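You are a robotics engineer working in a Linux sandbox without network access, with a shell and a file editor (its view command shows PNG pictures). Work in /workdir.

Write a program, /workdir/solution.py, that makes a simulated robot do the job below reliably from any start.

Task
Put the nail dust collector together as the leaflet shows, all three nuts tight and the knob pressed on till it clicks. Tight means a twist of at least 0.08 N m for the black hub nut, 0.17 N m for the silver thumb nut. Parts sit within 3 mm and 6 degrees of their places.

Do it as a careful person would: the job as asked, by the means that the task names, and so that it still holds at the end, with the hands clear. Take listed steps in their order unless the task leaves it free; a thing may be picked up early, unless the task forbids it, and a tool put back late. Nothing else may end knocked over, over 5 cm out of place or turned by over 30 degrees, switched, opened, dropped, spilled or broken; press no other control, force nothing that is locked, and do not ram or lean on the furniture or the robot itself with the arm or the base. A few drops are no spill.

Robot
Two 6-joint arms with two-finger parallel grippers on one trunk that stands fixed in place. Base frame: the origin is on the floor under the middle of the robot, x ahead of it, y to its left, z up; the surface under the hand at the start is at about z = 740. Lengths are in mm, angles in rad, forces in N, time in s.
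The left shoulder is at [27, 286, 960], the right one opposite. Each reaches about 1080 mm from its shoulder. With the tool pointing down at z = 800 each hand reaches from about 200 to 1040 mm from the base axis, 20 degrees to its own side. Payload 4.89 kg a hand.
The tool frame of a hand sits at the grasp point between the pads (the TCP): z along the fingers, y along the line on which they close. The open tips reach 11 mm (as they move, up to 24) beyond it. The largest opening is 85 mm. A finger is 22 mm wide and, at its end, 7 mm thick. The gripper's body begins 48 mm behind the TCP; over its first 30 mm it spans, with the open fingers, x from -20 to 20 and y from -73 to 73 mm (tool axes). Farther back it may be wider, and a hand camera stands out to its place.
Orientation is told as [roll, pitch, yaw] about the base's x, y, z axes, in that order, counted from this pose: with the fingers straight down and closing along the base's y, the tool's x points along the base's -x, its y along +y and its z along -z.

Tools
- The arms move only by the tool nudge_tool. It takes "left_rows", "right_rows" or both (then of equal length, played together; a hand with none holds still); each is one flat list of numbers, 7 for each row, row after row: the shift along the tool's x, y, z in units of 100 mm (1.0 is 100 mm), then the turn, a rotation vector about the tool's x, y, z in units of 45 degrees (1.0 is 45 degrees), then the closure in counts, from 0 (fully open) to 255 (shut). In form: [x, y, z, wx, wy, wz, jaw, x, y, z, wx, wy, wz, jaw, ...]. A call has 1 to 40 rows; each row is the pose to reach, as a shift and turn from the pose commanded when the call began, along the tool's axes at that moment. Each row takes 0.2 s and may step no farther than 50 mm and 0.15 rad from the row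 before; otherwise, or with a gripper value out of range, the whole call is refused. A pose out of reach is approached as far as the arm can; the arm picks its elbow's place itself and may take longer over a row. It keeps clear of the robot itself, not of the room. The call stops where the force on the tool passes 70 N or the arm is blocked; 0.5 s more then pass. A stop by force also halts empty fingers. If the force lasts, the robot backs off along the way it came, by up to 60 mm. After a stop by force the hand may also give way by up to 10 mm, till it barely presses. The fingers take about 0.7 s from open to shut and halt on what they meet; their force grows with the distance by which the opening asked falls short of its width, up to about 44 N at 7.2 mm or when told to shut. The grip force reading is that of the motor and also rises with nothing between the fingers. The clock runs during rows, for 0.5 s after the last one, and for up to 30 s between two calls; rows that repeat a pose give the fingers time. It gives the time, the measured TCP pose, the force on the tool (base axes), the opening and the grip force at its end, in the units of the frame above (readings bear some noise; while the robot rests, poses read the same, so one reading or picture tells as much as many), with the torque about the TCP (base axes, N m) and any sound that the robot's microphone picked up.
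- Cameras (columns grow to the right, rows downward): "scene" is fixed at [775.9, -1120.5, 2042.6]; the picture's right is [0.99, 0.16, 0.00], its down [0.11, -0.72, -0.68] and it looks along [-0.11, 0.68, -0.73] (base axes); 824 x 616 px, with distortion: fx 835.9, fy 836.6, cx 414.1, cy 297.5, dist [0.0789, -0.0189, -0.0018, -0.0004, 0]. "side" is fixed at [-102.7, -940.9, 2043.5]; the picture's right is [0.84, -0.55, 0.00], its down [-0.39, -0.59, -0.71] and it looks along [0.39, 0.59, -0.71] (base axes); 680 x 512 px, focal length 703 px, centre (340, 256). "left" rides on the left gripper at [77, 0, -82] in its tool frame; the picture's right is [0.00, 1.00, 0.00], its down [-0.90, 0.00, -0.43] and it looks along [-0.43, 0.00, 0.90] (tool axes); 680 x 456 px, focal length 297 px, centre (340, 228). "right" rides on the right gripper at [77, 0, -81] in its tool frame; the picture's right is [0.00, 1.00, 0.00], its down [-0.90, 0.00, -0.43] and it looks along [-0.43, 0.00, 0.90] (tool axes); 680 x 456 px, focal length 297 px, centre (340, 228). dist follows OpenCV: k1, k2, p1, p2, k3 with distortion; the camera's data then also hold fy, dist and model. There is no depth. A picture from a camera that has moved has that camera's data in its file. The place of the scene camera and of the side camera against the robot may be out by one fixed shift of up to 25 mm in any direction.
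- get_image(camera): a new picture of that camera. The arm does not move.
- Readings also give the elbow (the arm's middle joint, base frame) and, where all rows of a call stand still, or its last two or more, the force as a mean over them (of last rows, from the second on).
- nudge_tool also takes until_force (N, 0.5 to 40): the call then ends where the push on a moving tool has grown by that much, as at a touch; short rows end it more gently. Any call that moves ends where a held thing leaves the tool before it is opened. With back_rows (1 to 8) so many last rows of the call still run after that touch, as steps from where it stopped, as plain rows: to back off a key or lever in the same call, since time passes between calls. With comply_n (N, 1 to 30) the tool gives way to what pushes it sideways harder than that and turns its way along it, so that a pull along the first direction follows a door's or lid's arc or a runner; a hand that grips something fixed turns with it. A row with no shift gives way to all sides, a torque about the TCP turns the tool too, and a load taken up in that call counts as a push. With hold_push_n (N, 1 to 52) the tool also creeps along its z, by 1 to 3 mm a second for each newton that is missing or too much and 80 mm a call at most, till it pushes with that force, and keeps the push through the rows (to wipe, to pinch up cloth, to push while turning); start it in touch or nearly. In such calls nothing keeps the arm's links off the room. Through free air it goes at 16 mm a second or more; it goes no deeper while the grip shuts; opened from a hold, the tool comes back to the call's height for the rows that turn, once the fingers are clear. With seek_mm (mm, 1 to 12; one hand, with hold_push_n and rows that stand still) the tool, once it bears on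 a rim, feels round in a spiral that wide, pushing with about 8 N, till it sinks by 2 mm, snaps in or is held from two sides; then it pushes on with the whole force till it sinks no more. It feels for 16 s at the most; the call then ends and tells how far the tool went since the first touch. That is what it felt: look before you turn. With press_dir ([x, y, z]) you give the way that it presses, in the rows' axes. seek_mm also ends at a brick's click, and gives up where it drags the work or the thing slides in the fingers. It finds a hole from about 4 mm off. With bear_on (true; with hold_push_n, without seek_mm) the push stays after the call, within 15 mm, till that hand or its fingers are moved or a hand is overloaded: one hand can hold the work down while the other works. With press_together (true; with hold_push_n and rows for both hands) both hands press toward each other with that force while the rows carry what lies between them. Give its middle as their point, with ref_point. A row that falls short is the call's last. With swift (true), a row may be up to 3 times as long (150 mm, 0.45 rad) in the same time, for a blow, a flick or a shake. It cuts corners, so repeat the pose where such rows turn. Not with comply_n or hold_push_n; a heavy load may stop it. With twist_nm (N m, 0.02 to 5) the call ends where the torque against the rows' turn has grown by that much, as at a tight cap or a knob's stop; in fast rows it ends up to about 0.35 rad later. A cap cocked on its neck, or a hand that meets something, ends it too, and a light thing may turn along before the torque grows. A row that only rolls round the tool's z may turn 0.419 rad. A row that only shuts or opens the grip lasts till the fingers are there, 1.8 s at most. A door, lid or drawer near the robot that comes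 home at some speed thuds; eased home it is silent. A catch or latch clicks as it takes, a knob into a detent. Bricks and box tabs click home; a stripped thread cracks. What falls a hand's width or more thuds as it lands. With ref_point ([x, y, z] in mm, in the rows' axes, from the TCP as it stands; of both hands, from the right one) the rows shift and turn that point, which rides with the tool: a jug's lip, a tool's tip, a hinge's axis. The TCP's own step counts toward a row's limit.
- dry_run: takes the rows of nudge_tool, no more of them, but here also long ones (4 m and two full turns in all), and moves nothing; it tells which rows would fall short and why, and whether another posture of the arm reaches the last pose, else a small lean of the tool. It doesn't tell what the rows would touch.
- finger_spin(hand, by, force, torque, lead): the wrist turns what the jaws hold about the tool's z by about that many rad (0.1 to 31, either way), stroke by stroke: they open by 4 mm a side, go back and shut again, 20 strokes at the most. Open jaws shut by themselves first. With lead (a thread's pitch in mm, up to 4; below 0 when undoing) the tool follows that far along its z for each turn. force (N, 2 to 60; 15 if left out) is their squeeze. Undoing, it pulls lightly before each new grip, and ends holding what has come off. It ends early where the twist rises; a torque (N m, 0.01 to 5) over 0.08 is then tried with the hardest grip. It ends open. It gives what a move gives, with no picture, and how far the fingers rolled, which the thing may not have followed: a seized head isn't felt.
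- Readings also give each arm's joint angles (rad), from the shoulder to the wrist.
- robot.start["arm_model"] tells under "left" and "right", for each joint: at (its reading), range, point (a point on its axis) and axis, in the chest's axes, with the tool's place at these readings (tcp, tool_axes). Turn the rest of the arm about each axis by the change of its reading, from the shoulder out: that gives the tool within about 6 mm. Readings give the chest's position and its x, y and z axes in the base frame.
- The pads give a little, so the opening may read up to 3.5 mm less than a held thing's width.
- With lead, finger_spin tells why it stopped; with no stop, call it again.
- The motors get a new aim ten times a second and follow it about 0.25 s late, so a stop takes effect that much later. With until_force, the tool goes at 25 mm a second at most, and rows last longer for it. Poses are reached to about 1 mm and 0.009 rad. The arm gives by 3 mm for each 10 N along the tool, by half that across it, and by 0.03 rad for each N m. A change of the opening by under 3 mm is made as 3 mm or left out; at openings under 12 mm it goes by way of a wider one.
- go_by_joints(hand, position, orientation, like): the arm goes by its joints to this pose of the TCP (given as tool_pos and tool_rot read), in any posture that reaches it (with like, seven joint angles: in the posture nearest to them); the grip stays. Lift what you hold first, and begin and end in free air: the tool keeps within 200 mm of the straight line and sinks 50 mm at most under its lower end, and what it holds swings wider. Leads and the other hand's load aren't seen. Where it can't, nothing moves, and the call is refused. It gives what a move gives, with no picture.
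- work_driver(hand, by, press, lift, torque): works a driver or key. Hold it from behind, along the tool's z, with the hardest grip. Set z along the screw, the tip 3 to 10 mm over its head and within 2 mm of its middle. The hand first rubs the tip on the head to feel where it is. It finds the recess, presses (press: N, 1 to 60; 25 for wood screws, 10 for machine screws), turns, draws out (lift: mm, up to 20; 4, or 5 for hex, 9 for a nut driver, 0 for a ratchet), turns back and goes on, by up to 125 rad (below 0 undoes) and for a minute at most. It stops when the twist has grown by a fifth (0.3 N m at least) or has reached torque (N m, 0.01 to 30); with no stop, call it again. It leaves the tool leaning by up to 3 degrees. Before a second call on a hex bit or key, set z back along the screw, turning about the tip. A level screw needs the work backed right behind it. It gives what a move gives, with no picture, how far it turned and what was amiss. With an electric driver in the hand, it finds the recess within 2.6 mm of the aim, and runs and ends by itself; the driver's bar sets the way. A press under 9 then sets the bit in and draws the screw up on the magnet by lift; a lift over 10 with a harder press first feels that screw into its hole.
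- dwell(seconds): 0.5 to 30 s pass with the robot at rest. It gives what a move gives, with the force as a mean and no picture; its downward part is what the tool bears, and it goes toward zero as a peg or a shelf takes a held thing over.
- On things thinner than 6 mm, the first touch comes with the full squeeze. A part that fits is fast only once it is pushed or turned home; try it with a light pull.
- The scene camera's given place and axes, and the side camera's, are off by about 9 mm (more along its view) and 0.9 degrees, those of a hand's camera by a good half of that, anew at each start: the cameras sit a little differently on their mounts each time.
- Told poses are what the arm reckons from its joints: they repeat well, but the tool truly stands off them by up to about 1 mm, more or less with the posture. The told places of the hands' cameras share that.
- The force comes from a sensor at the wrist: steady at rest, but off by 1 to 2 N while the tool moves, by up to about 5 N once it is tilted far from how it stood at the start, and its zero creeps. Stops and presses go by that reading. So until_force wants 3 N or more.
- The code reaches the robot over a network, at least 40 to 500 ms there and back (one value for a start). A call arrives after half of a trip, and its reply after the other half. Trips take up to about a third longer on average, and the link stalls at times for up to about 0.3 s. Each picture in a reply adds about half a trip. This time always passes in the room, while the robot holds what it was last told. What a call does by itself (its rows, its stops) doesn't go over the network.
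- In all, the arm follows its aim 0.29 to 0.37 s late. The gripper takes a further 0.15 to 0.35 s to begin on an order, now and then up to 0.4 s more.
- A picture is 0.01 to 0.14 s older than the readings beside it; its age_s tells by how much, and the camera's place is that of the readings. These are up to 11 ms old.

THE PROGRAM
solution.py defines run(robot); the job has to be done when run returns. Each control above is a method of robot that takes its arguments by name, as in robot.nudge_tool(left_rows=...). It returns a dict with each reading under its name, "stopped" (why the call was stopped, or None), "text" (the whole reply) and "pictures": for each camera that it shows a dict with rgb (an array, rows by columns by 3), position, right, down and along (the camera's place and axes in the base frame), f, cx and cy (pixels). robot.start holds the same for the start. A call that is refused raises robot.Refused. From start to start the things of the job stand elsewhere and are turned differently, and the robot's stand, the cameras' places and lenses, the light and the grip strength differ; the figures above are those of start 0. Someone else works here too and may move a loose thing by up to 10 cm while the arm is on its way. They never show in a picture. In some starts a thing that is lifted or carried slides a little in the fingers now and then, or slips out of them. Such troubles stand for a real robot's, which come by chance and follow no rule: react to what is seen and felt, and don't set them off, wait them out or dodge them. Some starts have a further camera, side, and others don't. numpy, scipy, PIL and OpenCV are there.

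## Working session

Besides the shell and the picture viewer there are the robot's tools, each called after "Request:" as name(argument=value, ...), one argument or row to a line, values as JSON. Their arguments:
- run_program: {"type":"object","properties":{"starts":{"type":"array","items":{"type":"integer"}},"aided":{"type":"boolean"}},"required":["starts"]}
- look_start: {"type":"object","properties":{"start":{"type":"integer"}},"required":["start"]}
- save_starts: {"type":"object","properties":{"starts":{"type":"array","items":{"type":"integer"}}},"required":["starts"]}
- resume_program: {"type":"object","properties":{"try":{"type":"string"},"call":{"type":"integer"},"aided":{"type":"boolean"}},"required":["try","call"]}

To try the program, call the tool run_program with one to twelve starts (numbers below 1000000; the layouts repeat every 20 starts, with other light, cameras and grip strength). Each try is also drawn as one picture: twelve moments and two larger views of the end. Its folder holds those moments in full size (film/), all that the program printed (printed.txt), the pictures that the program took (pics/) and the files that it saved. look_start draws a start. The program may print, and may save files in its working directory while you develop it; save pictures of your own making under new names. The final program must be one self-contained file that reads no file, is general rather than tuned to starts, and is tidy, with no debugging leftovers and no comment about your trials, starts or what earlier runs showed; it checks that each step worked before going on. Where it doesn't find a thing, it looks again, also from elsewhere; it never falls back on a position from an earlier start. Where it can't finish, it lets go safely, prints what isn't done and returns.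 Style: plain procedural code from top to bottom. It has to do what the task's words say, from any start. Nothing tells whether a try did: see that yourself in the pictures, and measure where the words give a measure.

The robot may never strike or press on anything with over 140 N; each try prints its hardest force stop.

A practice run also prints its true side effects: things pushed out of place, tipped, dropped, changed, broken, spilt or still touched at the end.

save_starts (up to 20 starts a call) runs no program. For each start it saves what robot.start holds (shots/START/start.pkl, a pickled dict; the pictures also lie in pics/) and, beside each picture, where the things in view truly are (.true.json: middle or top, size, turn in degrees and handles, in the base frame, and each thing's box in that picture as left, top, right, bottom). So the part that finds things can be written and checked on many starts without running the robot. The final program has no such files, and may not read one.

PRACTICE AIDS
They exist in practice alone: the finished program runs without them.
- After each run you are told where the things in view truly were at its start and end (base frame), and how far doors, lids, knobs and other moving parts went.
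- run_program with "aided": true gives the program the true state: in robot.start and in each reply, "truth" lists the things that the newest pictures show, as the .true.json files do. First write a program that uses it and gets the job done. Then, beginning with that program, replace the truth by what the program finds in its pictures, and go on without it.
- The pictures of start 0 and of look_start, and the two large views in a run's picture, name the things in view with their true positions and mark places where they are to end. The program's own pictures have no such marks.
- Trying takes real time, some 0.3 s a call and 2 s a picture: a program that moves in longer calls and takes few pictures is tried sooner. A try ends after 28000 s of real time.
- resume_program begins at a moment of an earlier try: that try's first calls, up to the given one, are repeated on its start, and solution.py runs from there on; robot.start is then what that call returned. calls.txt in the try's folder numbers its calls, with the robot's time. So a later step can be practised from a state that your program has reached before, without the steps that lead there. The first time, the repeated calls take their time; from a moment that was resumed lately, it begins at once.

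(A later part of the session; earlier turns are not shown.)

```bash
cd /workdir; ls; ls dev runs; cat dev/a_core.py
```

```text
__pycache__
dev
pics
runs
shots
solution.py
start0
dev:
G.pkl
a_core.py
ba.py
ba2.py
chk.py
exp1.py
exp2.py
fing.py
geo.py
geo2.py
left0.pkl
lib0.py
m1.png
m2.png
m3.png
mont.py
o1.py
off.py
pl.sh
reach.py
sc0.png
sc10.png
summ.py
t1.py
t2.py
t3.py
t4.py
t5.py
x0.npy
z_log.py

runs:
002_start0
003_start0
005_start0
005_start2
005_start3
006_start0
006_start13
006_start14
006_start2
006_start3
006_start9
"""Puts the nail dust collector together in the order of its leaflet.

Poses are 4 x 4 matrices in the base frame (mm).  A part's frame has its origin in the middle
of its underside; the housing's lies under the middle of the fan well, x along the two studs.
"""
from types import SimpleNamespace as Record

import cv2
import numpy as np
from scipy.spatial.transform import Rotation

UP = np.array([0.0, 0.0, 1.0])
TOOL_DOWN = np.diag([-1.0, 1.0, -1.0])
CAMERA_AXES = np.array([[0.0, -0.90283, -0.43], [1.0, 0.0, 0.0], [0.0, -0.43, 0.90283]])
CAMERA_PLACE = np.array([77.05, 0.0, -81.7])
OPEN = 86.0
SHUT = 0.0

job = Record()
arms = {}


class Trouble(Exception):
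    """A step that could not be done."""


# ---------------------------------------------------------------- poses

def pose(place=(0, 0, 0), axes=None):
    result = np.eye(4)
    result[:3, 3] = place
    if axes is not None:
        result[:3, :3] = axes
    return result


def turn(vector):
    return Rotation.from_rotvec(vector).as_matrix()


def turn_of(axes):
    return Rotation.from_matrix(axes[:3, :3]).as_rotvec()


def flat(place, yaw=0.0):
    return pose(place, turn(UP * yaw))


def inverse(frame):
    return pose(-frame[:3, 3] @ frame[:3, :3], frame[:3, :3].T)


def apply(frame, points):
    return np.asarray(points, float) @ frame[:3, :3].T + frame[:3, 3]


def shifted(frame, by):
    return pose(frame[:3, 3] + by, frame[:3, :3])


def at_height(frame, z):
    return shifted(frame, UP * (z - frame[2, 3]))


def wrap(angle, period=2 * np.pi):
    return (angle + period / 2) % period - period / 2


def yaw_of(frame):
    """Heading of a part or of a tool, taken from its y axis."""
    return np.arctan2(-frame[0, 1], frame[1, 1])


def tilt_of(frame):
    return np.arccos(min(1.0, frame[2, 2]))


def tool_axes(yaw, pitch=0.0):
    return turn(UP * yaw) @ turn([0, pitch, 0]) @ TOOL_DOWN


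def leaning(axis):
    """The smallest turn that takes straight up to this axis."""
    side = np.cross(UP, axis)
    size = np.linalg.norm(side)
    return turn((side / size if size > 1e-9 else np.array([1.0, 0, 0])) * np.arctan2(size, axis[2]))


# ---------------------------------------------------------------- the arms

def send(control, **arguments):
    """Makes a call and keeps its readings."""
    job.reply = getattr(job.robot, control)(**arguments)
    return job.reply


def reading(hand, name):
    return np.array(job.reply[f"{hand}_{name}"], float)


def told_pose(hand):
    return pose(reading(hand, "tool_pos"), Rotation.from_euler("xyz", reading(hand, "tool_rot")).as_matrix() @ TOOL_DOWN)


def tool_pose(hand):
    """The tool's pose, in the frame that this hand's camera measures in."""
    return shifted(told_pose(hand), arms[hand].bias)


def counts(gap):
    return float(np.clip(round((86.5 - gap) / 0.34), 0, 255)) if gap < OPEN else 0.0


def tip_depth(gap):
    """How far the finger tips reach beyond the TCP at this opening."""
    return np.sqrt(57.15 ** 2 - (gap / 2 - 5.8) ** 2) - 33.5


def between(start, goal, share):
    """A pose on the way; the heading never passes through the wrist's stop at half a turn."""
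    yaw0, yaw1 = yaw_of(start), yaw_of(goal)
    rest0, rest1 = turn(-UP * yaw0) @ start[:3, :3], turn(-UP * yaw1) @ goal[:3, :3]
    axes = turn(UP * (yaw0 + share * (yaw1 - yaw0))) @ turn(share * turn_of(rest1 @ rest0.T)) @ rest0
    return pose(start[:3, 3] + share * (goal[:3, 3] - start[:3, 3]), axes)


def leg(start, goal, step, angle_step):
    middle = between(start, goal, 0.5)
    angle = sum(np.linalg.norm(turn_of(inverse(a) @ b)) for a, b in ((start, middle), (middle, goal)))
    count = int(max(1, np.ceil(np.linalg.norm(goal[:3, 3] - start[:3, 3]) / step), np.ceil(angle / angle_step)))
    return [between(start, goal, (i + 1) / count) for i in range(count)]


def play(hand, poses, **options):
    """Runs poses as rows, in as many calls as they need.  Tells why it stopped, if it did."""
    arm = arms[hand]
    while poses:
        rows, start = [], inverse(arm.aim)
        while poses and len(rows) < 40 * 7 and (not rows or np.linalg.norm(rows[-4:-1]) < 3.2):
            arm.aim, poses = poses[0], poses[1:]
            step = start @ arm.aim
            rows += [*(step[:3, 3] / 100), *(turn_of(step) / (np.pi / 4)), counts(arm.gap)]
        reply = send("nudge_tool", **{f"{hand}_rows": [round(float(x), 6) for x in rows]}, **options)
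        short = "out of reach" in reply["text"]
        if reply["stopped"] or short or "hold_push_n" in options:
            arm.aim = tool_pose(hand)
            return reply["stopped"] or ("out of reach" if short else None)
    return None


def move(hand, *goals, gap=None, step=45.0, rest=0, **options):
    """Takes the tool through these poses."""
    arm = arms[hand]
    if gap is not None:
        arm.gap = gap
    poses = [arm.aim]
    for goal in goals:
        poses += leg(poses[-1], goal, step, 0.135)
    return play(hand, poses[1:] + poses[-1:] * rest, **options)


def set_gap(hand, gap):
    move(hand, arms[hand].aim, gap=gap)
    return float(reading(hand, "finger_gap"))


# ---------------------------------------------------------------- pictures

def make_view(hand, shot, gap):
    left, _, right = np.linalg.svd(np.array([shot["right"], shot["down"], shot["along"]], float).T)
    rgb = np.asarray(shot["rgb"], np.float32)
    smooth = cv2.GaussianBlur(rgb, (0, 0), 0.7)
    view = Record(hand=hand, told=pose(shot["position"], left @ right), rgb=smooth, gap=gap, focal=shot["f"],
                  centre=np.array([shot["cx"], shot["cy"]]) - 0.5, field=None)
    view.covered = cover(view, [apply(view_tool(view), hull) for hull in gripper_hulls(gap)])
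    return view


def look(hand):
    shot = job.robot.get_image(camera=hand)["pictures"][hand]
    return make_view(hand, shot, float(reading(hand, "finger_gap")))


def view_camera(view):
    return view.told @ arms[view.hand].mount


def view_tool(view):
    return view.told @ inverse(pose(arms[view.hand].camera_place, CAMERA_AXES))


def project(view, points):
    local = apply(inverse(view_camera(view)), points)
    return local[..., :2] / np.maximum(local[..., 2:], 1.0) * view.focal + view.centre


def box_corners(x0, x1, y0, y1, z0, z1):
    return np.array([(x, y, z) for x in (x0, x1) for y in (y0, y1) for z in (z0, z1)], float)


def gripper_hulls(gap):
    """Convex pieces of the gripper in the tool frame."""
    half, tip = gap / 2, tip_depth(gap)
    finger = [box_corners(-11, 11, half, half + 7.5, tip - 38, tip),
              box_corners(-8, 8, half, half + 14, tip - 45, tip - 6),
              np.vstack([box_corners(-15, 15, half - 1, half + 33, tip - 56, tip - 40), box_corners(-20, 20, 5, 66, -75, -62)])]
    return finger + [hull * [1, -1, 1] for hull in finger] + [box_corners(-20, 20, -35, 35, -75, -48)]


def cover(view, hulls, margin=3):
    """The part of the picture that these convex bodies hide."""
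    mask = np.zeros(view.rgb.shape[:2], np.uint8)
    for hull in hulls:
        outline = np.clip(project(view, hull), -5000, 5000).astype(np.int32)
        cv2.fillConvexPoly(mask, cv2.convexHull(outline), 1)
    return cv2.dilate(mask, np.ones((2 * margin + 1,) * 2, np.uint8)) > 0


def in_sight(view, pixels, covered=None):
    covered = view.covered if covered is None else covered
    limit = np.array(covered.shape[::-1]) - 4
    inside = ((pixels > 3) & (pixels < limit)).all(-1)
    index = np.clip(pixels + 0.5, 0, limit).astype(int)
    return inside & ~covered[index[..., 1], index[..., 0]]


def sample(image, pixels):
    pixels = pixels.astype(np.float32)
    return cv2.remap(image, pixels[..., 0], pixels[..., 1], cv2.INTER_LINEAR, borderMode=cv2.BORDER_REPLICATE)


# ---------------------------------------------------------------- edge models
# An edge sample is a point, a tangent (anticlockwise from above) and a shade:
# 1 where the inside is the brighter side, -1 where it is the darker, 0 where that varies.

def line(a, b, spacing, shade=0, trim=2.0):
    a, b = np.array(a, float), np.array(b, float)
    length = np.linalg.norm(b - a)
    along = np.linspace(trim, length - trim, max(2, int(length / spacing)))[:, None]
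    return np.c_[a + along * (b - a) / length, np.tile([*((b - a) / length), shade], (len(along), 1))]


def rectangle(x0, x1, y0, y1, z, spacing, shade=0, trim=3.0):
    corners = [(x0, y0, z), (x1, y0, z), (x1, y1, z), (x0, y1, z)]
    return np.vstack([line(corners[i - 1], corners[i], spacing, shade, trim) for i in range(4)])


def square(half, z, spacing, shade=0):
    return rectangle(-half, half, -half, half, z, spacing, shade)


def circle(radius, z, count, shade=0, x=0.0, y=0.0):
    angle = np.arange(count) * 2 * np.pi / count
    zero = np.zeros(count)
    return np.c_[x + radius * np.cos(angle), y + radius * np.sin(angle), zero + z, -np.sin(angle), np.cos(angle), zero, zero + shade]


def flanks(radius, z0, z1, eye, spacing, shade=0, x=0.0, y=0.0):
    """The two lines at which an upright cylinder turns away from the eye."""
    bearing = np.arctan2(eye[1] - y, eye[0] - x)
    distance = np.hypot(eye[0] - x, eye[1] - y)
    if distance < 1.5 * radius:
        return np.zeros((0, 7))
    spread = np.arccos(radius / distance)
    a, b = [(x + radius * np.cos(t), y + radius * np.sin(t)) for t in (bearing + spread, bearing - spread)]
    return np.vstack([line((*a, z0), (*a, z1), spacing, shade, 1.0), line((*b, z1), (*b, z0), spacing, shade, 1.0)])


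def faces_eye(edges, eye):
    towards = eye - edges[:, :3]
    return towards[:, 0] * edges[:, 4] - towards[:, 1] * edges[:, 3] > 0


def near(edges, eye):
    return edges[faces_eye(edges, eye)]


def far(edges, eye):
    return edges[~faces_eye(edges, eye)]


def unhidden(edges, eye, boxes):
    """Drops the samples that lie behind one of the boxes."""
    ray = eye - edges[:, :3]
    ray[np.abs(ray) < 1e-9] = 1e-9
    keep = np.ones(len(edges), bool)
    for box in boxes:
        low, high = (np.array(box[0::2]) + 0.5 - edges[:, :3]) / ray, (np.array(box[1::2]) - 0.5 - edges[:, :3]) / ray
        keep &= np.maximum(low, high).min(1) < np.maximum(np.minimum(low, high).max(1), 0)
    return edges[keep]


def behind_disc(edges, eye, radius, z):
    share = (z - edges[:, 2]) / (eye[2] - edges[:, 2])
    crossing = edges[:, :2] + share[:, None] * (eye[:2] - edges[:, :2])
    return (share > 1e-6) & (share < 1) & (np.hypot(*crossing.T) < radius)


RIM = 53.0
OUTLINE = (-94.3, 94.3, -125.5, 71.1)
WELL = 60.5
WELL_FLOOR = 8.0
RECESS = (-85.3, 36.8, -118.5, -77.1)
RECESS_FLOOR = 47.0
STUD_X = 78.7
STUD_TOP = 88.0
STEM = (66.5, -98.0)
STEM_TOP = 63.0
WALLS = [(OUTLINE[0], -WELL, -70, OUTLINE[3], 0, RIM), (WELL, OUTLINE[1], -70, OUTLINE[3], 0, RIM),
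         (*OUTLINE[:2], WELL, OUTLINE[3], 0, RIM), (*OUTLINE[:2], RECESS[3], -WELL, 0, RIM)]


def housing_edges(eye):
    edges = [rectangle(*OUTLINE, RIM, 7, 1, 5), square(WELL, RIM, 7, -1), rectangle(*RECESS, RIM, 7, -1)]
    if "motor" not in job.fitted:
        edges += [far(square(26.2, 13, 4, -1), eye), near(square(26.2, 8.5, 4, -1), eye),
                  near(square(20.8, 13, 4, 1), eye), far(square(20.8, 8.3, 4, 1), eye)]
    for x in (-STUD_X, STUD_X):
        edges.append(flanks(3, RIM + 1, STUD_TOP - 12, eye, 3, -1, x))
    edges = unhidden(np.vstack(edges), eye, WALLS)
    return unhidden(edges, eye, [box for name in job.fitted for box in FITTED_BULK.get(name, [])])


FITTED_BULK = {"filter": [(-93, 93, -68, 68, 40, 74)], "grille": [(-93, 93, -68, 68, 40, 77)],
               "knob": [(52, 81, -112, -84, RIM, 73)], "pad": [(-86, 38, -119, -76, 40, 81)]}


def motor_edges(eye):
    edges = np.vstack([square(19.85, 13.8, 2.5), near(square(20, 0.3, 4), eye), flanks(3, 15, 40, eye, 2)])
    return edges


def fan_edges(eye):
    return np.vstack([circle(14.5, 16, 36), circle(3.15, 16, 20, -1)])


def nut_edges(eye, radius, height, shade):
    """A knurled head with a hole, on a narrower collar."""
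    top = circle(radius - 0.9, height, 40)
    lower, collar = circle(radius - 0.2, 4.2, 30, shade), circle(8.1, 0, 24, shade)
    sides = [flanks(radius - 0.2, 4, height - 1, eye, 1.5, shade)]
    if eye[2] > height:
        collar = near(collar, eye)
        rim = circle(radius - 0.3, height - 0.6, 40, shade)
        edges = [near(top, eye), far(rim, eye), circle(3.15, height, 20, -1), near(lower, eye),
                 collar[~behind_disc(collar, eye, radius + 0.3, 4.2)]]
    elif eye[2] < 0:
        edges = [near(top, eye), circle(3.15, 0, 20, -1), collar, lower[~behind_disc(lower, eye, 8.4, 0)]]
    else:
        edges = [near(top, eye), near(lower, eye), near(collar, eye)]
    return np.vstack(edges + sides)


def hub_nut_edges(eye):
    return nut_edges(eye, 11.0, 13.0, -1)


def thumb_nut_edges(eye):
    return nut_edges(eye, 12.4, 14.0, 0)


def knob_edges(eye):
    top, bottom = circle(12.1, 17, 40), circle(13.1, 0.2, 40)
    rim = circle(12.8, 16.5, 40)
    if eye[2] > 17:
        return np.vstack([near(top, eye), far(rim, eye), near(bottom, eye), flanks(13.2, 0, 16, eye, 1.5)])
    return np.vstack([near(top, eye), bottom if eye[2] < 0 else near(bottom, eye), flanks(13.2, 0, 16, eye, 1.5)])


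def filter_edges(eye):
    return np.vstack([far(rectangle(-92, 92, -67, 67, 20, 5, -1), eye), near(rectangle(-92, 92, -67, 67, 0, 7, -1), eye),
                      near(rectangle(-92, 92, -67, 67, 20, 7), eye),
                      rectangle(6, 64.7, -61, 61, 20, 6), rectangle(-64.7, -6, -61, 61, 20, 6),
                      circle(3.7, 20, 16, -1, -STUD_X), circle(3.7, 20, 16, -1, STUD_X)])


def grille_edges(eye):
    return np.vstack([rectangle(-92, 92, -67, 67, 2.5, 4), rectangle(-5, 5, -18, 18, 18, 3, 0, 1.5),
                      circle(3.7, 2.5, 16, 0, -STUD_X), circle(3.7, 2.5, 16, 0, STUD_X)])


PAD_ROUND = 8.0


def pad_edges(eye):
    """The black base, and the outline of the cushion, whose edges are rounded."""
    cushion = rectangle(-59.5 + PAD_ROUND, 59.5 - PAD_ROUND, -19.5 + PAD_ROUND, 19.5 - PAD_ROUND, 33 - PAD_ROUND, 3, 0, 1.0)
    cushion = far(cushion, eye)
    normal = np.cross(cushion[:, 3:6], eye - cushion[:, :3])
    cushion[:, :3] += PAD_ROUND * normal / np.linalg.norm(normal, axis=1)[:, None]
    return np.vstack([cushion, near(rectangle(-58.8, 58.8, -18.7, 18.7, 0.5, 4, -1), eye)])


# ---------------------------------------------------------------- fitting models to pictures

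def seen_edges(model, frame, view, hide=None):
    """The model's samples in sight: base-frame points, pixels, outward normals and shades."""
    edges = model(apply(inverse(frame), view_camera(view)[:3, 3]))
    points = apply(frame, edges[:, :3])
    pixels = project(view, points)
    tangent = project(view, apply(frame, edges[:, :3] + 0.1 * edges[:, 3:6])) - pixels
    normals = np.c_[-tangent[:, 1], tangent[:, 0]] / (np.linalg.norm(tangent, axis=1)[:, None] + 1e-12)
    keep = in_sight(view, pixels, None if hide is None else view.covered | hide)
    return points[keep], pixels[keep], normals[keep], edges[keep, 6]


def find_edges(view, pixels, normals, shades, span):
    """Offset along its normal, and contrast, of the best edge near each pixel."""
    offsets = np.arange(-span - 1, span + 1.01, 0.5)
    across = pixels[:, None] + offsets[None, :, None] * normals[:, None]
    along = np.c_[normals[:, 1], -normals[:, 0]][:, None]
    profile = sum(sample(view.rgb, across + k * along) for k in (-1, 0, 1)) / 3
    change = profile[:, 2:] - profile[:, :-2]
    contrast = np.linalg.norm(change, axis=2) * (change.sum(2) * shades[:, None] <= 0)
    before, middle, after = contrast[:, :-2], contrast[:, 1:-1], contrast[:, 2:]
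    merit = np.sqrt(middle) * ((middle >= before) & (middle > after)) * np.exp(-0.7 * (offsets[2:-2] / span) ** 2)
    pick = np.arange(len(pixels)), merit.argmax(1)
    fraction = 0.25 * (before[pick] - after[pick]) / np.minimum(before[pick] - 2 * middle[pick] + after[pick], -1e-6)
    return offsets[2:-2][pick[1]] + np.clip(fraction, -0.5, 0.5), middle[pick] * (merit[pick] > 0)


def fit(model, guess, views, loose, spans=(4, 3, 2, 1.5, 1.5), hide=None, mount=False):
    """Moves a model onto the edges in the views.

    loose: how far the guess may be out along x, y, z (mm) and about them (rad).  With mount, the
    camera's seat on its hand is solved for as well.  Gives the pose and the share of edges found.
    """
    arm = arms[views[0].hand]
    frame, support = guess.copy(), 0.0
    stiffness = 1 / np.r_[loose, [8.0] * 3, [0.02] * 3][:12 if mount else 6]
    for span in spans:
        slopes, offsets, weights = [], [], []
        for view in views:
            points, pixels, normals, shades = seen_edges(model, frame, view, hide)
            if len(points) < 4:
                continue
            offset, contrast = find_edges(view, pixels, normals, shades, span)
            camera = view_camera(view)
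            local = apply(inverse(camera), points)
            slope = np.c_[normals, -np.sum(normals * local[:, :2], 1) / local[:, 2]] * view.focal / local[:, 2:]
            outer = slope @ camera[:3, :3].T
            slopes.append(np.c_[outer, np.cross(points - frame[:3, 3], outer), -slope, np.cross(slope, local)][:, :len(stiffness)])
            offsets.append(offset)
            weights.append(np.clip((contrast - 2.5) / 8, 0, 1))
        if sum(map(len, offsets)) < 12:
            return guess.copy(), 0.0
        slopes, offsets, weights = np.vstack(slopes), np.concatenate(offsets), np.concatenate(weights)
        drift = np.r_[frame[:3, 3] - guess[:3, 3], turn_of(frame[:3, :3] @ guess[:3, :3].T), arm.mount[:3, 3], turn_of(arm.mount)]
        change = np.zeros(len(stiffness))
        for scale in (span / 2, span / 3, span / 4, span / 4):
            robust = weights / (1 + ((offsets - slopes @ change) / scale) ** 2)
            change = np.linalg.solve(slopes.T @ (slopes * robust[:, None]) + np.diag(stiffness ** 2),
                                     slopes.T @ (robust * offsets) - stiffness ** 2 * drift[:len(stiffness)])
        frame = pose(frame[:3, 3] + change[:3], turn(change[3:6]) @ frame[:3, :3])
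        if mount:
            arm.mount = arm.mount @ pose(change[6:9], turn(change[9:]))
        support = float(np.mean((np.abs(offsets - slopes @ change) < 0.9) * np.minimum(1, 3 * weights)))
    return frame, support


def edge_field(view):
    """For each pixel, the direction of the edge there as a doubled angle; short where the edge is faint."""
    if view.field is None:
        dx, dy = (cv2.Sobel(view.rgb, cv2.CV_32F, *order) / 8 for order in ((1, 0), (0, 1)))
        xx, yy, xy = (dx * dx).sum(2), (dy * dy).sum(2), (dx * dy).sum(2)
        field = np.dstack([xx - yy, 2 * xy]) / (xx + yy + 5.0 ** 2)[..., None] * ~view.covered[..., None]
        view.field = cv2.GaussianBlur(field.astype(np.float32), (0, 0), 1.0)
    return view.field


def slide(model, guess, views, reach, step, turns=(0.0,), hide=None):
    """Tries the model all over a level patch round the guess.  Gives the pose that matches best."""
    ticks = np.arange(-(reach // step), reach // step + 1) * step
    shifts = np.array([(x, y, 0.0) for x in ticks for y in ticks if np.hypot(x, y) <= reach])
    best, best_score = guess, 0.0
    for angle in turns:
        frame = pose(guess[:3, 3], turn(UP * angle) @ guess[:3, :3])
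        total, count = np.zeros(len(shifts)), 0
        for view in views:
            points, _, normals, _ = seen_edges(model, frame, view, hide)
            if len(points):
                doubled = np.c_[normals[:, 0] ** 2 - normals[:, 1] ** 2, 2 * normals[:, 0] * normals[:, 1]]
                total += np.einsum("snk,nk->s", sample(edge_field(view), project(view, points + shifts[:, None])), doubled)
                count += len(points)
        score = total / (count + 20)
        if score.max() > best_score:
            best, best_score = shifted(frame, shifts[score.argmax()]), score.max()
    return best
```

```bash
cd /workdir; cat dev/exp2.py; cat dev/z_log.py; cat dev/off.py; cat dev/pl.sh; cat dev/reach.py; cat dev/mont.py; cat dev/summ.py
```

```text
def truth(name, k=0):
    t = [x for x in DEV.things if x['name'] == name][k]
    return flat([*t['centre'][:2], t['foot_top_z'][0]], np.radians(t['yaw']))
def aimed(target, distance, yaw, pitch):
    axes = tool_axes(yaw, pitch)
    return pose(np.array(target) - axes @ (CAMERA_AXES[:, 2] * distance + CAMERA_PLACE), axes)
FLAT = (5, 5, 3, 1e-3, 1e-3, .1)
def calibrate(hand, guess):
    arm = arms[hand]; views = []; A = []; b = []
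    mid = apply(guess, [0, -27, 50])
    s = 1 if hand == 'right' else -1
    move(hand, at_height(arm.aim, 950))
    for yaw, pitch, d in [(1.9*s, 0.1, 200), (0.5*s, -0.45, 230), (-1.3*s, 0.1, 200), (-0.2*s, 0.2, 190)]:
        move(hand, aimed(mid, d, yaw, pitch), rest=1); v = look(hand); views.append(v)
        T = told_pose(hand); A.append(np.c_[T[:3, :3], np.eye(3)]); b.append(v.told[:3, 3] - T[:3, 3] - T[:3, :3] @ CAMERA_PLACE)
    x = np.linalg.lstsq(np.vstack(A + [np.diag([.05] * 3 + [.3] * 3)]), np.concatenate(b + [np.zeros(6)]), rcond=None)[0]
    arm.camera_place = CAMERA_PLACE + x[:3]; arm.bias = x[3:]; arm.aim = shifted(arm.aim, arm.bias)
    from scipy.optimize import least_squares
    marks = box_corners(*OUTLINE, 13, RIM); seen = []
    for v in views:
        P = slide(housing_edges, guess, [v], 24, 2, np.arange(-2, 3) * .02)
        P, s = fit(housing_edges, P, [v], (8, 8, 8, .02, .02, .03), (8, 6, 5, 4, 3, 2, 1.5)); print('view', show(P), s)
        seen.append(project(v, apply(P, marks)))
    def misses(x):
        arm.mount = pose(x[:3], turn(x[3:6]))
        return np.r_[np.ravel([project(v, apply(guess @ flat([x[6], x[7], 0], x[8]), marks)) - q for v, q in zip(views, seen)]), x[:3] / 8, x[3:6] / .02]
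    x = least_squares(misses, np.zeros(9), loss='soft_l1').x; print(np.abs(misses(x)).max(), x)
    H, s = fit(housing_edges, guess @ flat([x[6], x[7], 0], x[8]), views, FLAT, (4, 3, 2, 1.5, 1.5), mount=True)
    print('calib', hand, show(H), s, arm.mount[:3, 3], turn_of(arm.mount) * 1000)
    arm.housing = H
def settle(hand, goal, **k):
    arms[hand].aim = tool_pose(hand); return move(hand, goal, rest=1, **k)
def pick(hand, model, guess, height, width, depth, yaw, opening, squeeze=SHUT):
    top = apply(guess, [0, 0, height]); big = model in (filter_edges, grille_edges)
    first = aimed(top, 220 if big else 160, yaw, 0.2)
    move(hand, at_height(arms[hand].aim, max(arms[hand].aim[2, 3], 880)), at_height(first, 880), first, gap=OPEN); v1 = look(hand)
    settle(hand, pose(top + UP * 55, tool_axes(yaw))); v2 = look(hand)
    T = slide(model, guess, [v1, v2], 6, 1)
    T, s = fit(model, T, [v1, v2], FLAT, (4, 3, 2, 1.5, 1.5)); print('PART', show(T), s)
    if model in (motor_edges, filter_edges, grille_edges, pad_edges): yaw = yaw + wrap(yaw_of(T) - yaw, np.pi / 2)
    G = pose(apply(T, [0, 0, height - depth + tip_depth(width)]), tool_axes(yaw))
    settle(hand, shifted(G, UP * 25), gap=opening)
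    move(hand, G, step=12, rest=1)
    g = set_gap(hand, squeeze); held = inverse(tool_pose(hand)) @ T
    move(hand, shifted(arms[hand].aim, UP * 15), step=8)
    move(hand, at_height(arms[hand].aim, 885), rest=1); v = look(hand)
    P, s = fit(model, view_tool(v) @ held, [v], (1, 1, 1, .03, .03, .03)); h2 = inverse(view_tool(v)) @ P
    print('HELD', held[:3, 3], '->', h2[:3, 3], turn_of(h2[:3, :3] @ held[:3, :3].T) * 1000, s)
    held = held.copy(); held[:2, 3] = h2[:2, 3]
    if big: held[:3, :3] = turn([0, 0, turn_of(h2[:3, :3] @ held[:3, :3].T)[2]]) @ held[:3, :3]
    return held
def place(hand, model, held, local, travel, period, hold_yaw=0, push=0):
    arm = arms[hand]
    T = arm.housing @ pose(local); G = T @ inverse(held)
    want = hold_yaw + (wrap(yaw_of(G) - hold_yaw, period) if period else 0)
    local = pose(local) @ flat([0, 0, 0], want - yaw_of(G)); T = arm.housing @ local; G = T @ inverse(held)
    move(hand, at_height(G, 895), shifted(G, UP * (travel + 15)), rest=1); v = look(hand)
    H, s = fit(housing_edges, arm.housing, [v], (3, 3, .2, 1e-3, 1e-3, .05)); print('HOUSING', show(H), s)
    settle(hand, shifted(G, UP * (travel + 3))); v = look(hand)
    P, s = fit(model, view_tool(v) @ held, [v], (1, 1, .3, .01, .01, .03)); print('OVER', show(inverse(arm.housing) @ P), s)
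    err = (G[:3, 3] - view_tool(v)[:3, 3]) * [1, 1, 0]; print('err', err)
    G = shifted(G, err)
    stop = move(hand, shifted(G, UP * (travel + 2)), shifted(G, -UP * 2.5), step=3, until_force=5)
    left = tool_pose(hand)[2, 3] - G[2, 3]; print('LEFT', left); look(hand)
    if left > 2.5 + push:
        move(hand, arm.aim, rest=2, hold_push_n=10, seek_mm=3)
        left = tool_pose(hand)[2, 3] - G[2, 3]; print('LEFT', left); look(hand)
    return T
def release(hand, gap, model, T):
    arms[hand].aim = tool_pose(hand)
    set_gap(hand, gap); move(hand, shifted(arms[hand].aim, UP * 20), step=10); move(hand, shifted(arms[hand].aim, UP * 50), gap=OPEN, rest=2); v = look(hand)
    P, s = fit(model, T, [v], (2, 2, 2, .03, .03, .03)); print('SEATED', show(inverse(arms[hand].housing) @ P), s)
    H, s = fit(housing_edges, arms[hand].housing, [v], (3, 3, .2, 1e-3, 1e-3, .05)); print('HOUSING', show(H), s)
    if s > .7: arms[hand].housing = H
    return P
def roll(hand, angle, step=0.415, first=[], last=[], **options):
    arm = arms[hand]; n = int(np.ceil(abs(angle) / step)); rows = list(first)
    for i in range(1, n + 1): rows += [0, 0, 0, 0, 0, angle * i / n / (np.pi / 4), counts(arm.gap)]
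    for gap in last: rows += rows[-7:-1] + [counts(gap)]; arm.gap = gap
    arm.aim = arm.aim @ pose(axes=turn(UP * angle))
    r = send('nudge_tool', **{hand + '_rows': [float(x) for x in rows]}, **options)
    if r['stopped']: arm.aim = tool_pose(hand)
    return r['stopped']
def screw(hand, model, T, width, limit):
    arm = arms[hand]; total = 0; start = None
    for k in range(13):
        y0 = yaw_of(tool_pose(hand))
        stop = roll(hand, yaw_of(arm.aim) + 2.2, twist_nm=limit)
        total += y0 - yaw_of(tool_pose(hand)); print('STROKE', k, total / 2 / np.pi, stop)
        if stop or k % 2 == 0:
            v = look(hand); P, s = fit(model, T, [v], (.5, .5, 3, .03, .03, .03), (8, 6, 4, 3, 2, 1.5)); T = flat(P[:3, 3])
            H, s2 = fit(housing_edges, arm.housing, [v], (3, 3, .2, 1e-3, 1e-3, .05), (8, 6, 4, 3, 2, 1.5)); print('NUT', show(inverse(arm.housing) @ P), s, 'H', show(H), s2)
        if stop: break
        move(hand, arm.aim, gap=width + 9); move(hand, shifted(arm.aim, -UP * (y0 - yaw_of(arm.aim)) / 2 / np.pi))
        roll(hand, yaw_of(arm.aim) - 2.2, last=[width - 2])
    set_gap(hand, width + 9); send('dwell', seconds=.5); roll(hand, yaw_of(arm.aim) - 1.0, last=[SHUT]); send('dwell', seconds=.5); look(hand)
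    for k in range(12):
        roll(hand, 0.06, step=.03); print('TWIST', k, yaw_of(tool_pose(hand)), reading(hand, 'wrist_torque'))
        if abs(reading(hand, 'wrist_torque')[2]) > (.45 if DEV.wreck else .26): break
    v = look(hand); H, s2 = fit(housing_edges, arm.housing, [v], (3, 3, .2, 1e-3, 1e-3, .05), (14, 10, 8, 6, 4, 3, 2, 1.5)); print('H', show(H), s2)
    return T
def knob_and_pad(h):
    arm = arms[h]
    held = pick(h, knob_edges, truth('speed knob'), 17, 26, 9, 0, 38)
    side = wrap(yaw_of(arm.housing) + np.pi / 2, np.pi)
    T = place(h, knob_edges, held, [*STEM, 54], 9, 0, side, push=7)
    for k in range(12):
        stop = move(h, shifted(arm.aim, -UP * 1.5))
        if stop or reading(h, 'ft_force')[2] > 45: break
    look(h); move(h, shifted(tool_pose(h), UP * 0)); release(h, 36, knob_edges, T)
    g = truth('wrist pad'); held = pick(h, pad_edges, g, 33, 39, 14, wrap(yaw_of(g), np.pi), 52)
    T = place(h, pad_edges, held, [-24.25, -97.8, 47], 6, np.pi); release(h, 45, pad_edges, T)
def run(robot):
    job.robot = robot; job.reply = robot.start; job.fitted = []; DEV.things = robot.start['truth']
    start = int(os.getcwd().split('start')[-1]); DEV.wreck = start in (0, 14)
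    for h in ('left', 'right'):
        arms[h] = Record(bias=np.zeros(3), gap=OPEN, mount=np.eye(4), camera_place=CAMERA_PLACE); arms[h].aim = tool_pose(h)
    try:
        move('left', pose([600, 290, 1000], tool_axes(0, .15))); move('right', pose([600, -170, 1000], tool_axes(0, .15)))
        for h in ('left', 'right'):
            r = robot.get_image(camera=h); DEV.truth = r['truth']; make_view(h, r['pictures'][h], 85)
            DEV.things = DEV.things + [t for t in r['truth'] if t['name'] not in [x['name'] for x in DEV.things]]
        DEV.truth = None
        H0 = truth('collector housing') @ pose([0, 27.2, 0])
        if start in (14, 9):
            move('right', pose([480, -420, 1000], tool_axes(0)))
            h = 'left'; arm = arms[h]; calibrate(h, H0)
            for name, full, model, height, width, depth, z in (('filter', 'pleated filter', filter_edges, 20, 12, 9, 53), ('grille', 'grille', grille_edges, 18, 10, 10, 73)):
                g = truth(full); held = pick(h, model, g, height, width, depth, wrap(yaw_of(g) + np.pi / 2, np.pi), 28)
                T = place(h, model, held, [0, 0, z], 88 - z, np.pi); job.fitted.append(name); release(h, 26, model, T)
            move(h, at_height(arm.aim, 950), pose([480, 420, 1000], tool_axes(0)))
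            job.fitted = ['motor', 'filter', 'grille']
            h = 'right'; arm = arms[h]
            pre = pickle.load(open('/workdir/dev/nothing.pkl', 'rb')) if False else None
        move('left', pose([480, 420, 1000], tool_axes(0)))
        h = 'right'; arm = arms[h]
        if start in (14, 9): job.fitted = ['motor', 'filter', 'grille']; model = housing_edges; globals()['housing_edges'] = lambda eye: np.vstack([model(eye), grille_edges(eye - [0, 0, 73]) + [0, 0, 73, 0, 0, 0, 0]])
        calibrate(h, H0)
        if start in (0, 13):
            g = truth('fan motor'); held = pick(h, motor_edges, g, 14, 40, 8, wrap(yaw_of(g), np.pi / 2), 52)
            T = place(h, motor_edges, held, [0, 0, 8], 6, np.pi / 2); job.fitted.append('motor'); P = release(h, 48, motor_edges, T)
            xy = list((inverse(arm.housing) @ P)[:2, 3])
            held = pick(h, fan_edges, truth('fan wheel'), 16, 30, 5, 0, 40)
            T = place(h, fan_edges, held, xy + [22], 27, 0); job.fitted.append('fan'); P = release(h, 38, fan_edges, T)
            xy = list((inverse(arm.housing) @ P)[:2, 3])
            held = pick(h, hub_nut_edges, truth('black hub nut'), 13, 22, 8, 0, 34)
            T = place(h, hub_nut_edges, held, xy + [44.5], 4.5, 0, 1.5)
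            T = screw(h, hub_nut_edges, T, 22, .06); release(h, 32, hub_nut_edges, T)
        if start in (14, 9):
            held = pick(h, thumb_nut_edges, truth('silver thumb nut'), 14, 24.8, 9, 0, 37)
            T = place(h, thumb_nut_edges, held, [STUD_X, 0, 83.5], 4.5, 0, 1.5)
            T = screw(h, thumb_nut_edges, T, 24.8, .08); release(h, 35, thumb_nut_edges, T)
        if start in (2, 9, 3): knob_and_pad(h)
    except Exception:
        traceback.print_exc()
    pickle.dump(DEV.log, open('log.pkl', 'wb')); print('\n'.join(['.' * 100] * 30)); print('real', time.time() - DEV.t0)


# ---- dev logging
import pickle, time, os, traceback
np.set_printoptions(precision=2, suppress=True, linewidth=220)
DEV = Record(n=0, views=0, log=[], t0=time.time())
def show(T):
    return f"{T[:3,3]} yaw {np.degrees(yaw_of(T)):.1f} tilt {np.degrees(np.arccos(min(1,abs(T[2,2])))):.1f}"
_send = send
def send(control, **arguments):
    r = _send(control, **arguments); DEV.n += 1
    hands = [h for h in ('left', 'right') if h + '_rows' in arguments or arguments.get('hand') == h] or [getattr(DEV, 'hand', 'right')]
    DEV.hand = h = hands[-1]
    opts = {k: (v if not k.endswith('_rows') else f'{len(v)//7}r') for k, v in arguments.items()}
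    known = ('clock', 'left_', 'right_', 'left joints', 'right joints', 'chest ')
    extra = [l for l in r['text'].split('\n') if not l.startswith(known)]
    T = tool_pose(h); e = T[:3, 3] - arms[h].aim[:3, 3]; w = turn_of(T[:3, :3] @ arms[h].aim[:3, :3].T) * 1000
    print(f"  #{DEV.n} t{r['clock']} {control[:5]} {opts} p{T[:3,3]} e{e} w{np.round(w).astype(int)} F{r[h+'_ft_force']} M{r[h+'_wrist_torque']} g{r[h+'_finger_gap']}/{r[h+'_finger_force']}", *extra, flush=True)
    DEV.log.append((DEV.n, control, arguments, {k: v for k, v in r.items() if k not in ('pictures',)}))
    return r
_make_view = make_view
def make_view(hand, shot, gap):
    v = _make_view(hand, shot, gap); DEV.n += 1; v.n = DEV.n
    ok, jpg = cv2.imencode('.png', np.asarray(shot['rgb'])[:, :, ::-1])
    pickle.dump(dict(hand=hand, shot=dict(shot, rgb=jpg), gap=gap, arms={h: dict(vars(a)) for h, a in arms.items()}, fitted=list(job.fitted), truth=getattr(DEV, 'truth', None)), open(f'v{DEV.n:03d}.pkl', 'wb'))
    print(f"  #{DEV.n} look {hand} tool {show(view_tool(v))}", flush=True)
    return v
import pickle,json,sys,glob,time,os
exec(open('/workdir/dev/a_core.py').read())
for f in sorted(glob.glob('/workdir/dev/[b-y]_*.py')): exec(open(f).read())
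sys.path.insert(0,'/workdir/dev')
from mont import mont
np.set_printoptions(precision=2, suppress=True, linewidth=220)
job.fitted=[]
def reset():
    for h in ('left','right'): arms[h]=Record(bias=np.zeros(3),gap=OPEN,mount=np.eye(4),camera_place=CAMERA_PLACE,aim=np.eye(4))
reset()
def show(T):
    return f"{T[:3,3]} yaw {np.degrees(yaw_of(T)):.1f} tilt {np.degrees(np.arccos(min(1,abs(T[2,2])))):.1f}"
def old(f,hand):
    d=pickle.load(open(f,'rb')); v=make_view(hand,d['pic'],d['r'][hand+'_finger_gap']); v.raw=np.asarray(d['pic']['rgb']); return v
def load(run,n,state=True):
    d=pickle.load(open(f'/workdir/runs/{run}/v{n:03d}.pkl','rb'))
    if state:
        for h,a in d['arms'].items(): arms[h]=Record(**a)
        job.fitted=d['fitted']
    shot=dict(d['shot'],rgb=cv2.imdecode(d['shot']['rgb'],1)[:,:,::-1])
    v=make_view(d['hand'],shot,d['gap']); v.raw=shot['rgb']; v.d=d; return v
def overlay(v,items,zoom=3,pad=30,crop=True,gain=1.0):
    im=cv2.resize(np.clip(v.raw[:,:,::-1]*gain,0,255).astype(np.uint8),None,fx=zoom,fy=zoom,interpolation=cv2.INTER_CUBIC); allp=[]
    for model,T in items:
        pts,px,nr,sh=seen_edges(model,T,v)
        if len(px)<2: continue
        o,c=find_edges(v,px,nr,sh,2)
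        for p,oo,cc in zip(px,o,c):
            q=(p+.5)*zoom-.5; cv2.circle(im,(int(q[0]*16),int(q[1]*16)),int(16*max(1,zoom/3)),(0,255,0) if abs(oo)<.9 and cc>4 else (0,0,255),-1,16,4)
        allp.append(px)
    if crop and allp:
        a=np.vstack(allp); lo=np.maximum(a.min(0)-pad,0)*zoom; hi=(a.max(0)+pad)*zoom
        im=im[int(lo[1]):int(hi[1]),int(lo[0]):int(hi[0])]
    return np.ascontiguousarray(im)
#!/bin/bash
# pl.sh run from to : compact log
f=/workdir/runs/$1/log.txt; [ -f $f ] || f=/workdir/runs/$1/printed.txt
awk -v a=${2:-0} -v b=${3:-9999} '/^  #/{n=substr($1,2)+0} n>=a && n<=b' $f | grep -v '^\.\.\.' | sed -e "s/'//g; s/_rows//g; s/the force on the tool changed by as much as was asked; the commanded pose now lies on the row.*/TOUCH/; s/(right hand)//; s/(left hand)//; s/  */ /g; s/\[ /[/g; s/ \]/]/g; s/, /,/g; s/nudge //" | cut -c1-${4:-260}
import json,pickle,numpy as np,sys
exec(open('dev/a_core.py').read())
def stretch(hand,T):
    s=1 if hand=='right' else -1
    w=T[:3,3]-242*T[:3,2]-[60,-420*s,960]
    b=np.arctan2(w[1],w[0])-s*np.arcsin(134/np.hypot(*w[:2]))
    n=np.array([-np.sin(b),np.cos(b),0]); a=np.cross(T[:3,2],n); a/=np.linalg.norm(a)
    p=w-s*134*n-100*a
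    return np.linalg.norm(p)
def things(s):
    out={}
    for c in ['scene','left','right','side']:
        try: t=json.load(open(f'shots/{s}/pics/000_{c}.true.json'))['things']
        except Exception: continue
        for x in t:
            if 'size' in x: out[(x['name'],tuple(x['centre']))]=x
    return list(out.values())
if __name__=='__main__':
  L=pickle.load(open('runs/005_start2/log.pkl','rb'))
  for n,c,a,r in L[1:6]:
    T=pose(r['right_tool_pos'],Rotation.from_euler('xyz',r['right_tool_rot']).as_matrix()@TOOL_DOWN); print(stretch('right',T),r['right_joint angles'][3])
  for s in range(20):
    th=things(s); H=[x for x in th if 'housing' in x['name']][0]; H=flat([*H['centre'][:2],740],np.radians(H['yaw']))@pose([0,27.2,0])
    f=lambda p:'/'.join(f"{stretch(h,pose([p[0],p[1],850],tool_axes(0))):.0f}" for h in('right','left'))
    print(s,'well',f(H[:3,3]),'studs',f(apply(H,[78,0,0])),f(apply(H,[-78,0,0])),'stem',f(apply(H,[66,-98,0])),'rec',f(apply(H,[-24,-98,0])),'|',' '.join(x['name'].split()[-2 if 'nut' in x['name'] else -1]+' '+f(x['centre']) for x in sorted(th,key=lambda x:x['name']) if x['name'].split()[-1] not in('board','housing','leaflet')))
  for s in range(40):
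    for x in things(s):
        if 'leaflet' in x['name']: print(s,x['centre'],x['size'],x['yaw'],[y['centre'] for y in things(s) if 'housing' in y['name']])
import cv2,sys,numpy as np
def mont(files,out,cols=2,scale=1.0,rot=False,crop=None):
    ims=[]
    for f in files:
        im=cv2.imread(f) if isinstance(f,str) else f
        if crop: im=im[crop[1]:crop[3],crop[0]:crop[2]]
        if rot: im=im[::-1,::-1]
        im=cv2.resize(im,None,fx=scale,fy=scale,interpolation=cv2.INTER_CUBIC if scale>1 else cv2.INTER_AREA)
        if isinstance(f,str): cv2.putText(im,f.split('/')[-1],(5,16),0,0.5,(0,0,255),1)
        ims.append(im)
    H=max(i.shape[0] for i in ims); W=max(i.shape[1] for i in ims)
    ims=[cv2.copyMakeBorder(i,0,H-i.shape[0],0,W-i.shape[1],0) for i in ims]
    while len(ims)%cols: ims.append(ims[0]*0)
    cv2.imwrite(out,np.vstack([np.hstack(ims[i:i+cols]) for i in range(0,len(ims),cols)]))
if __name__=='__main__':
    mont(sys.argv[4:],sys.argv[1],int(sys.argv[2]),float(sys.argv[3]))
import json,glob,pickle,numpy as np
for s in range(20):
    things={}
    for c in ['scene','left','right','side']:
        try: t=json.load(open(f'shots/{s}/pics/000_{c}.true.json'))['things']
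        except Exception as e: print('no',c); continue
        for x in t:
            if 'size' in x: things[(x['name'],tuple(x['centre']))]=x
            elif s in(4,): print('   ??',c,x)
    st=pickle.load(open(f'shots/{s}/start.pkl','rb'))
    print('START',s,st['left_tool_pos'],st['right_tool_pos'])
    print('   '+'; '.join(f"{x['name'].split()[-1] if 'nut' not in x['name'] else x['name'].split()[1]} {int(x['centre'][0])},{int(x['centre'][1])},{int(x['foot_top_z'][0])} {int(x['yaw'])}{' TILT'+str(x['tilt']) if x['tilt'] else ''}" for k,x in sorted(things.items())))
```

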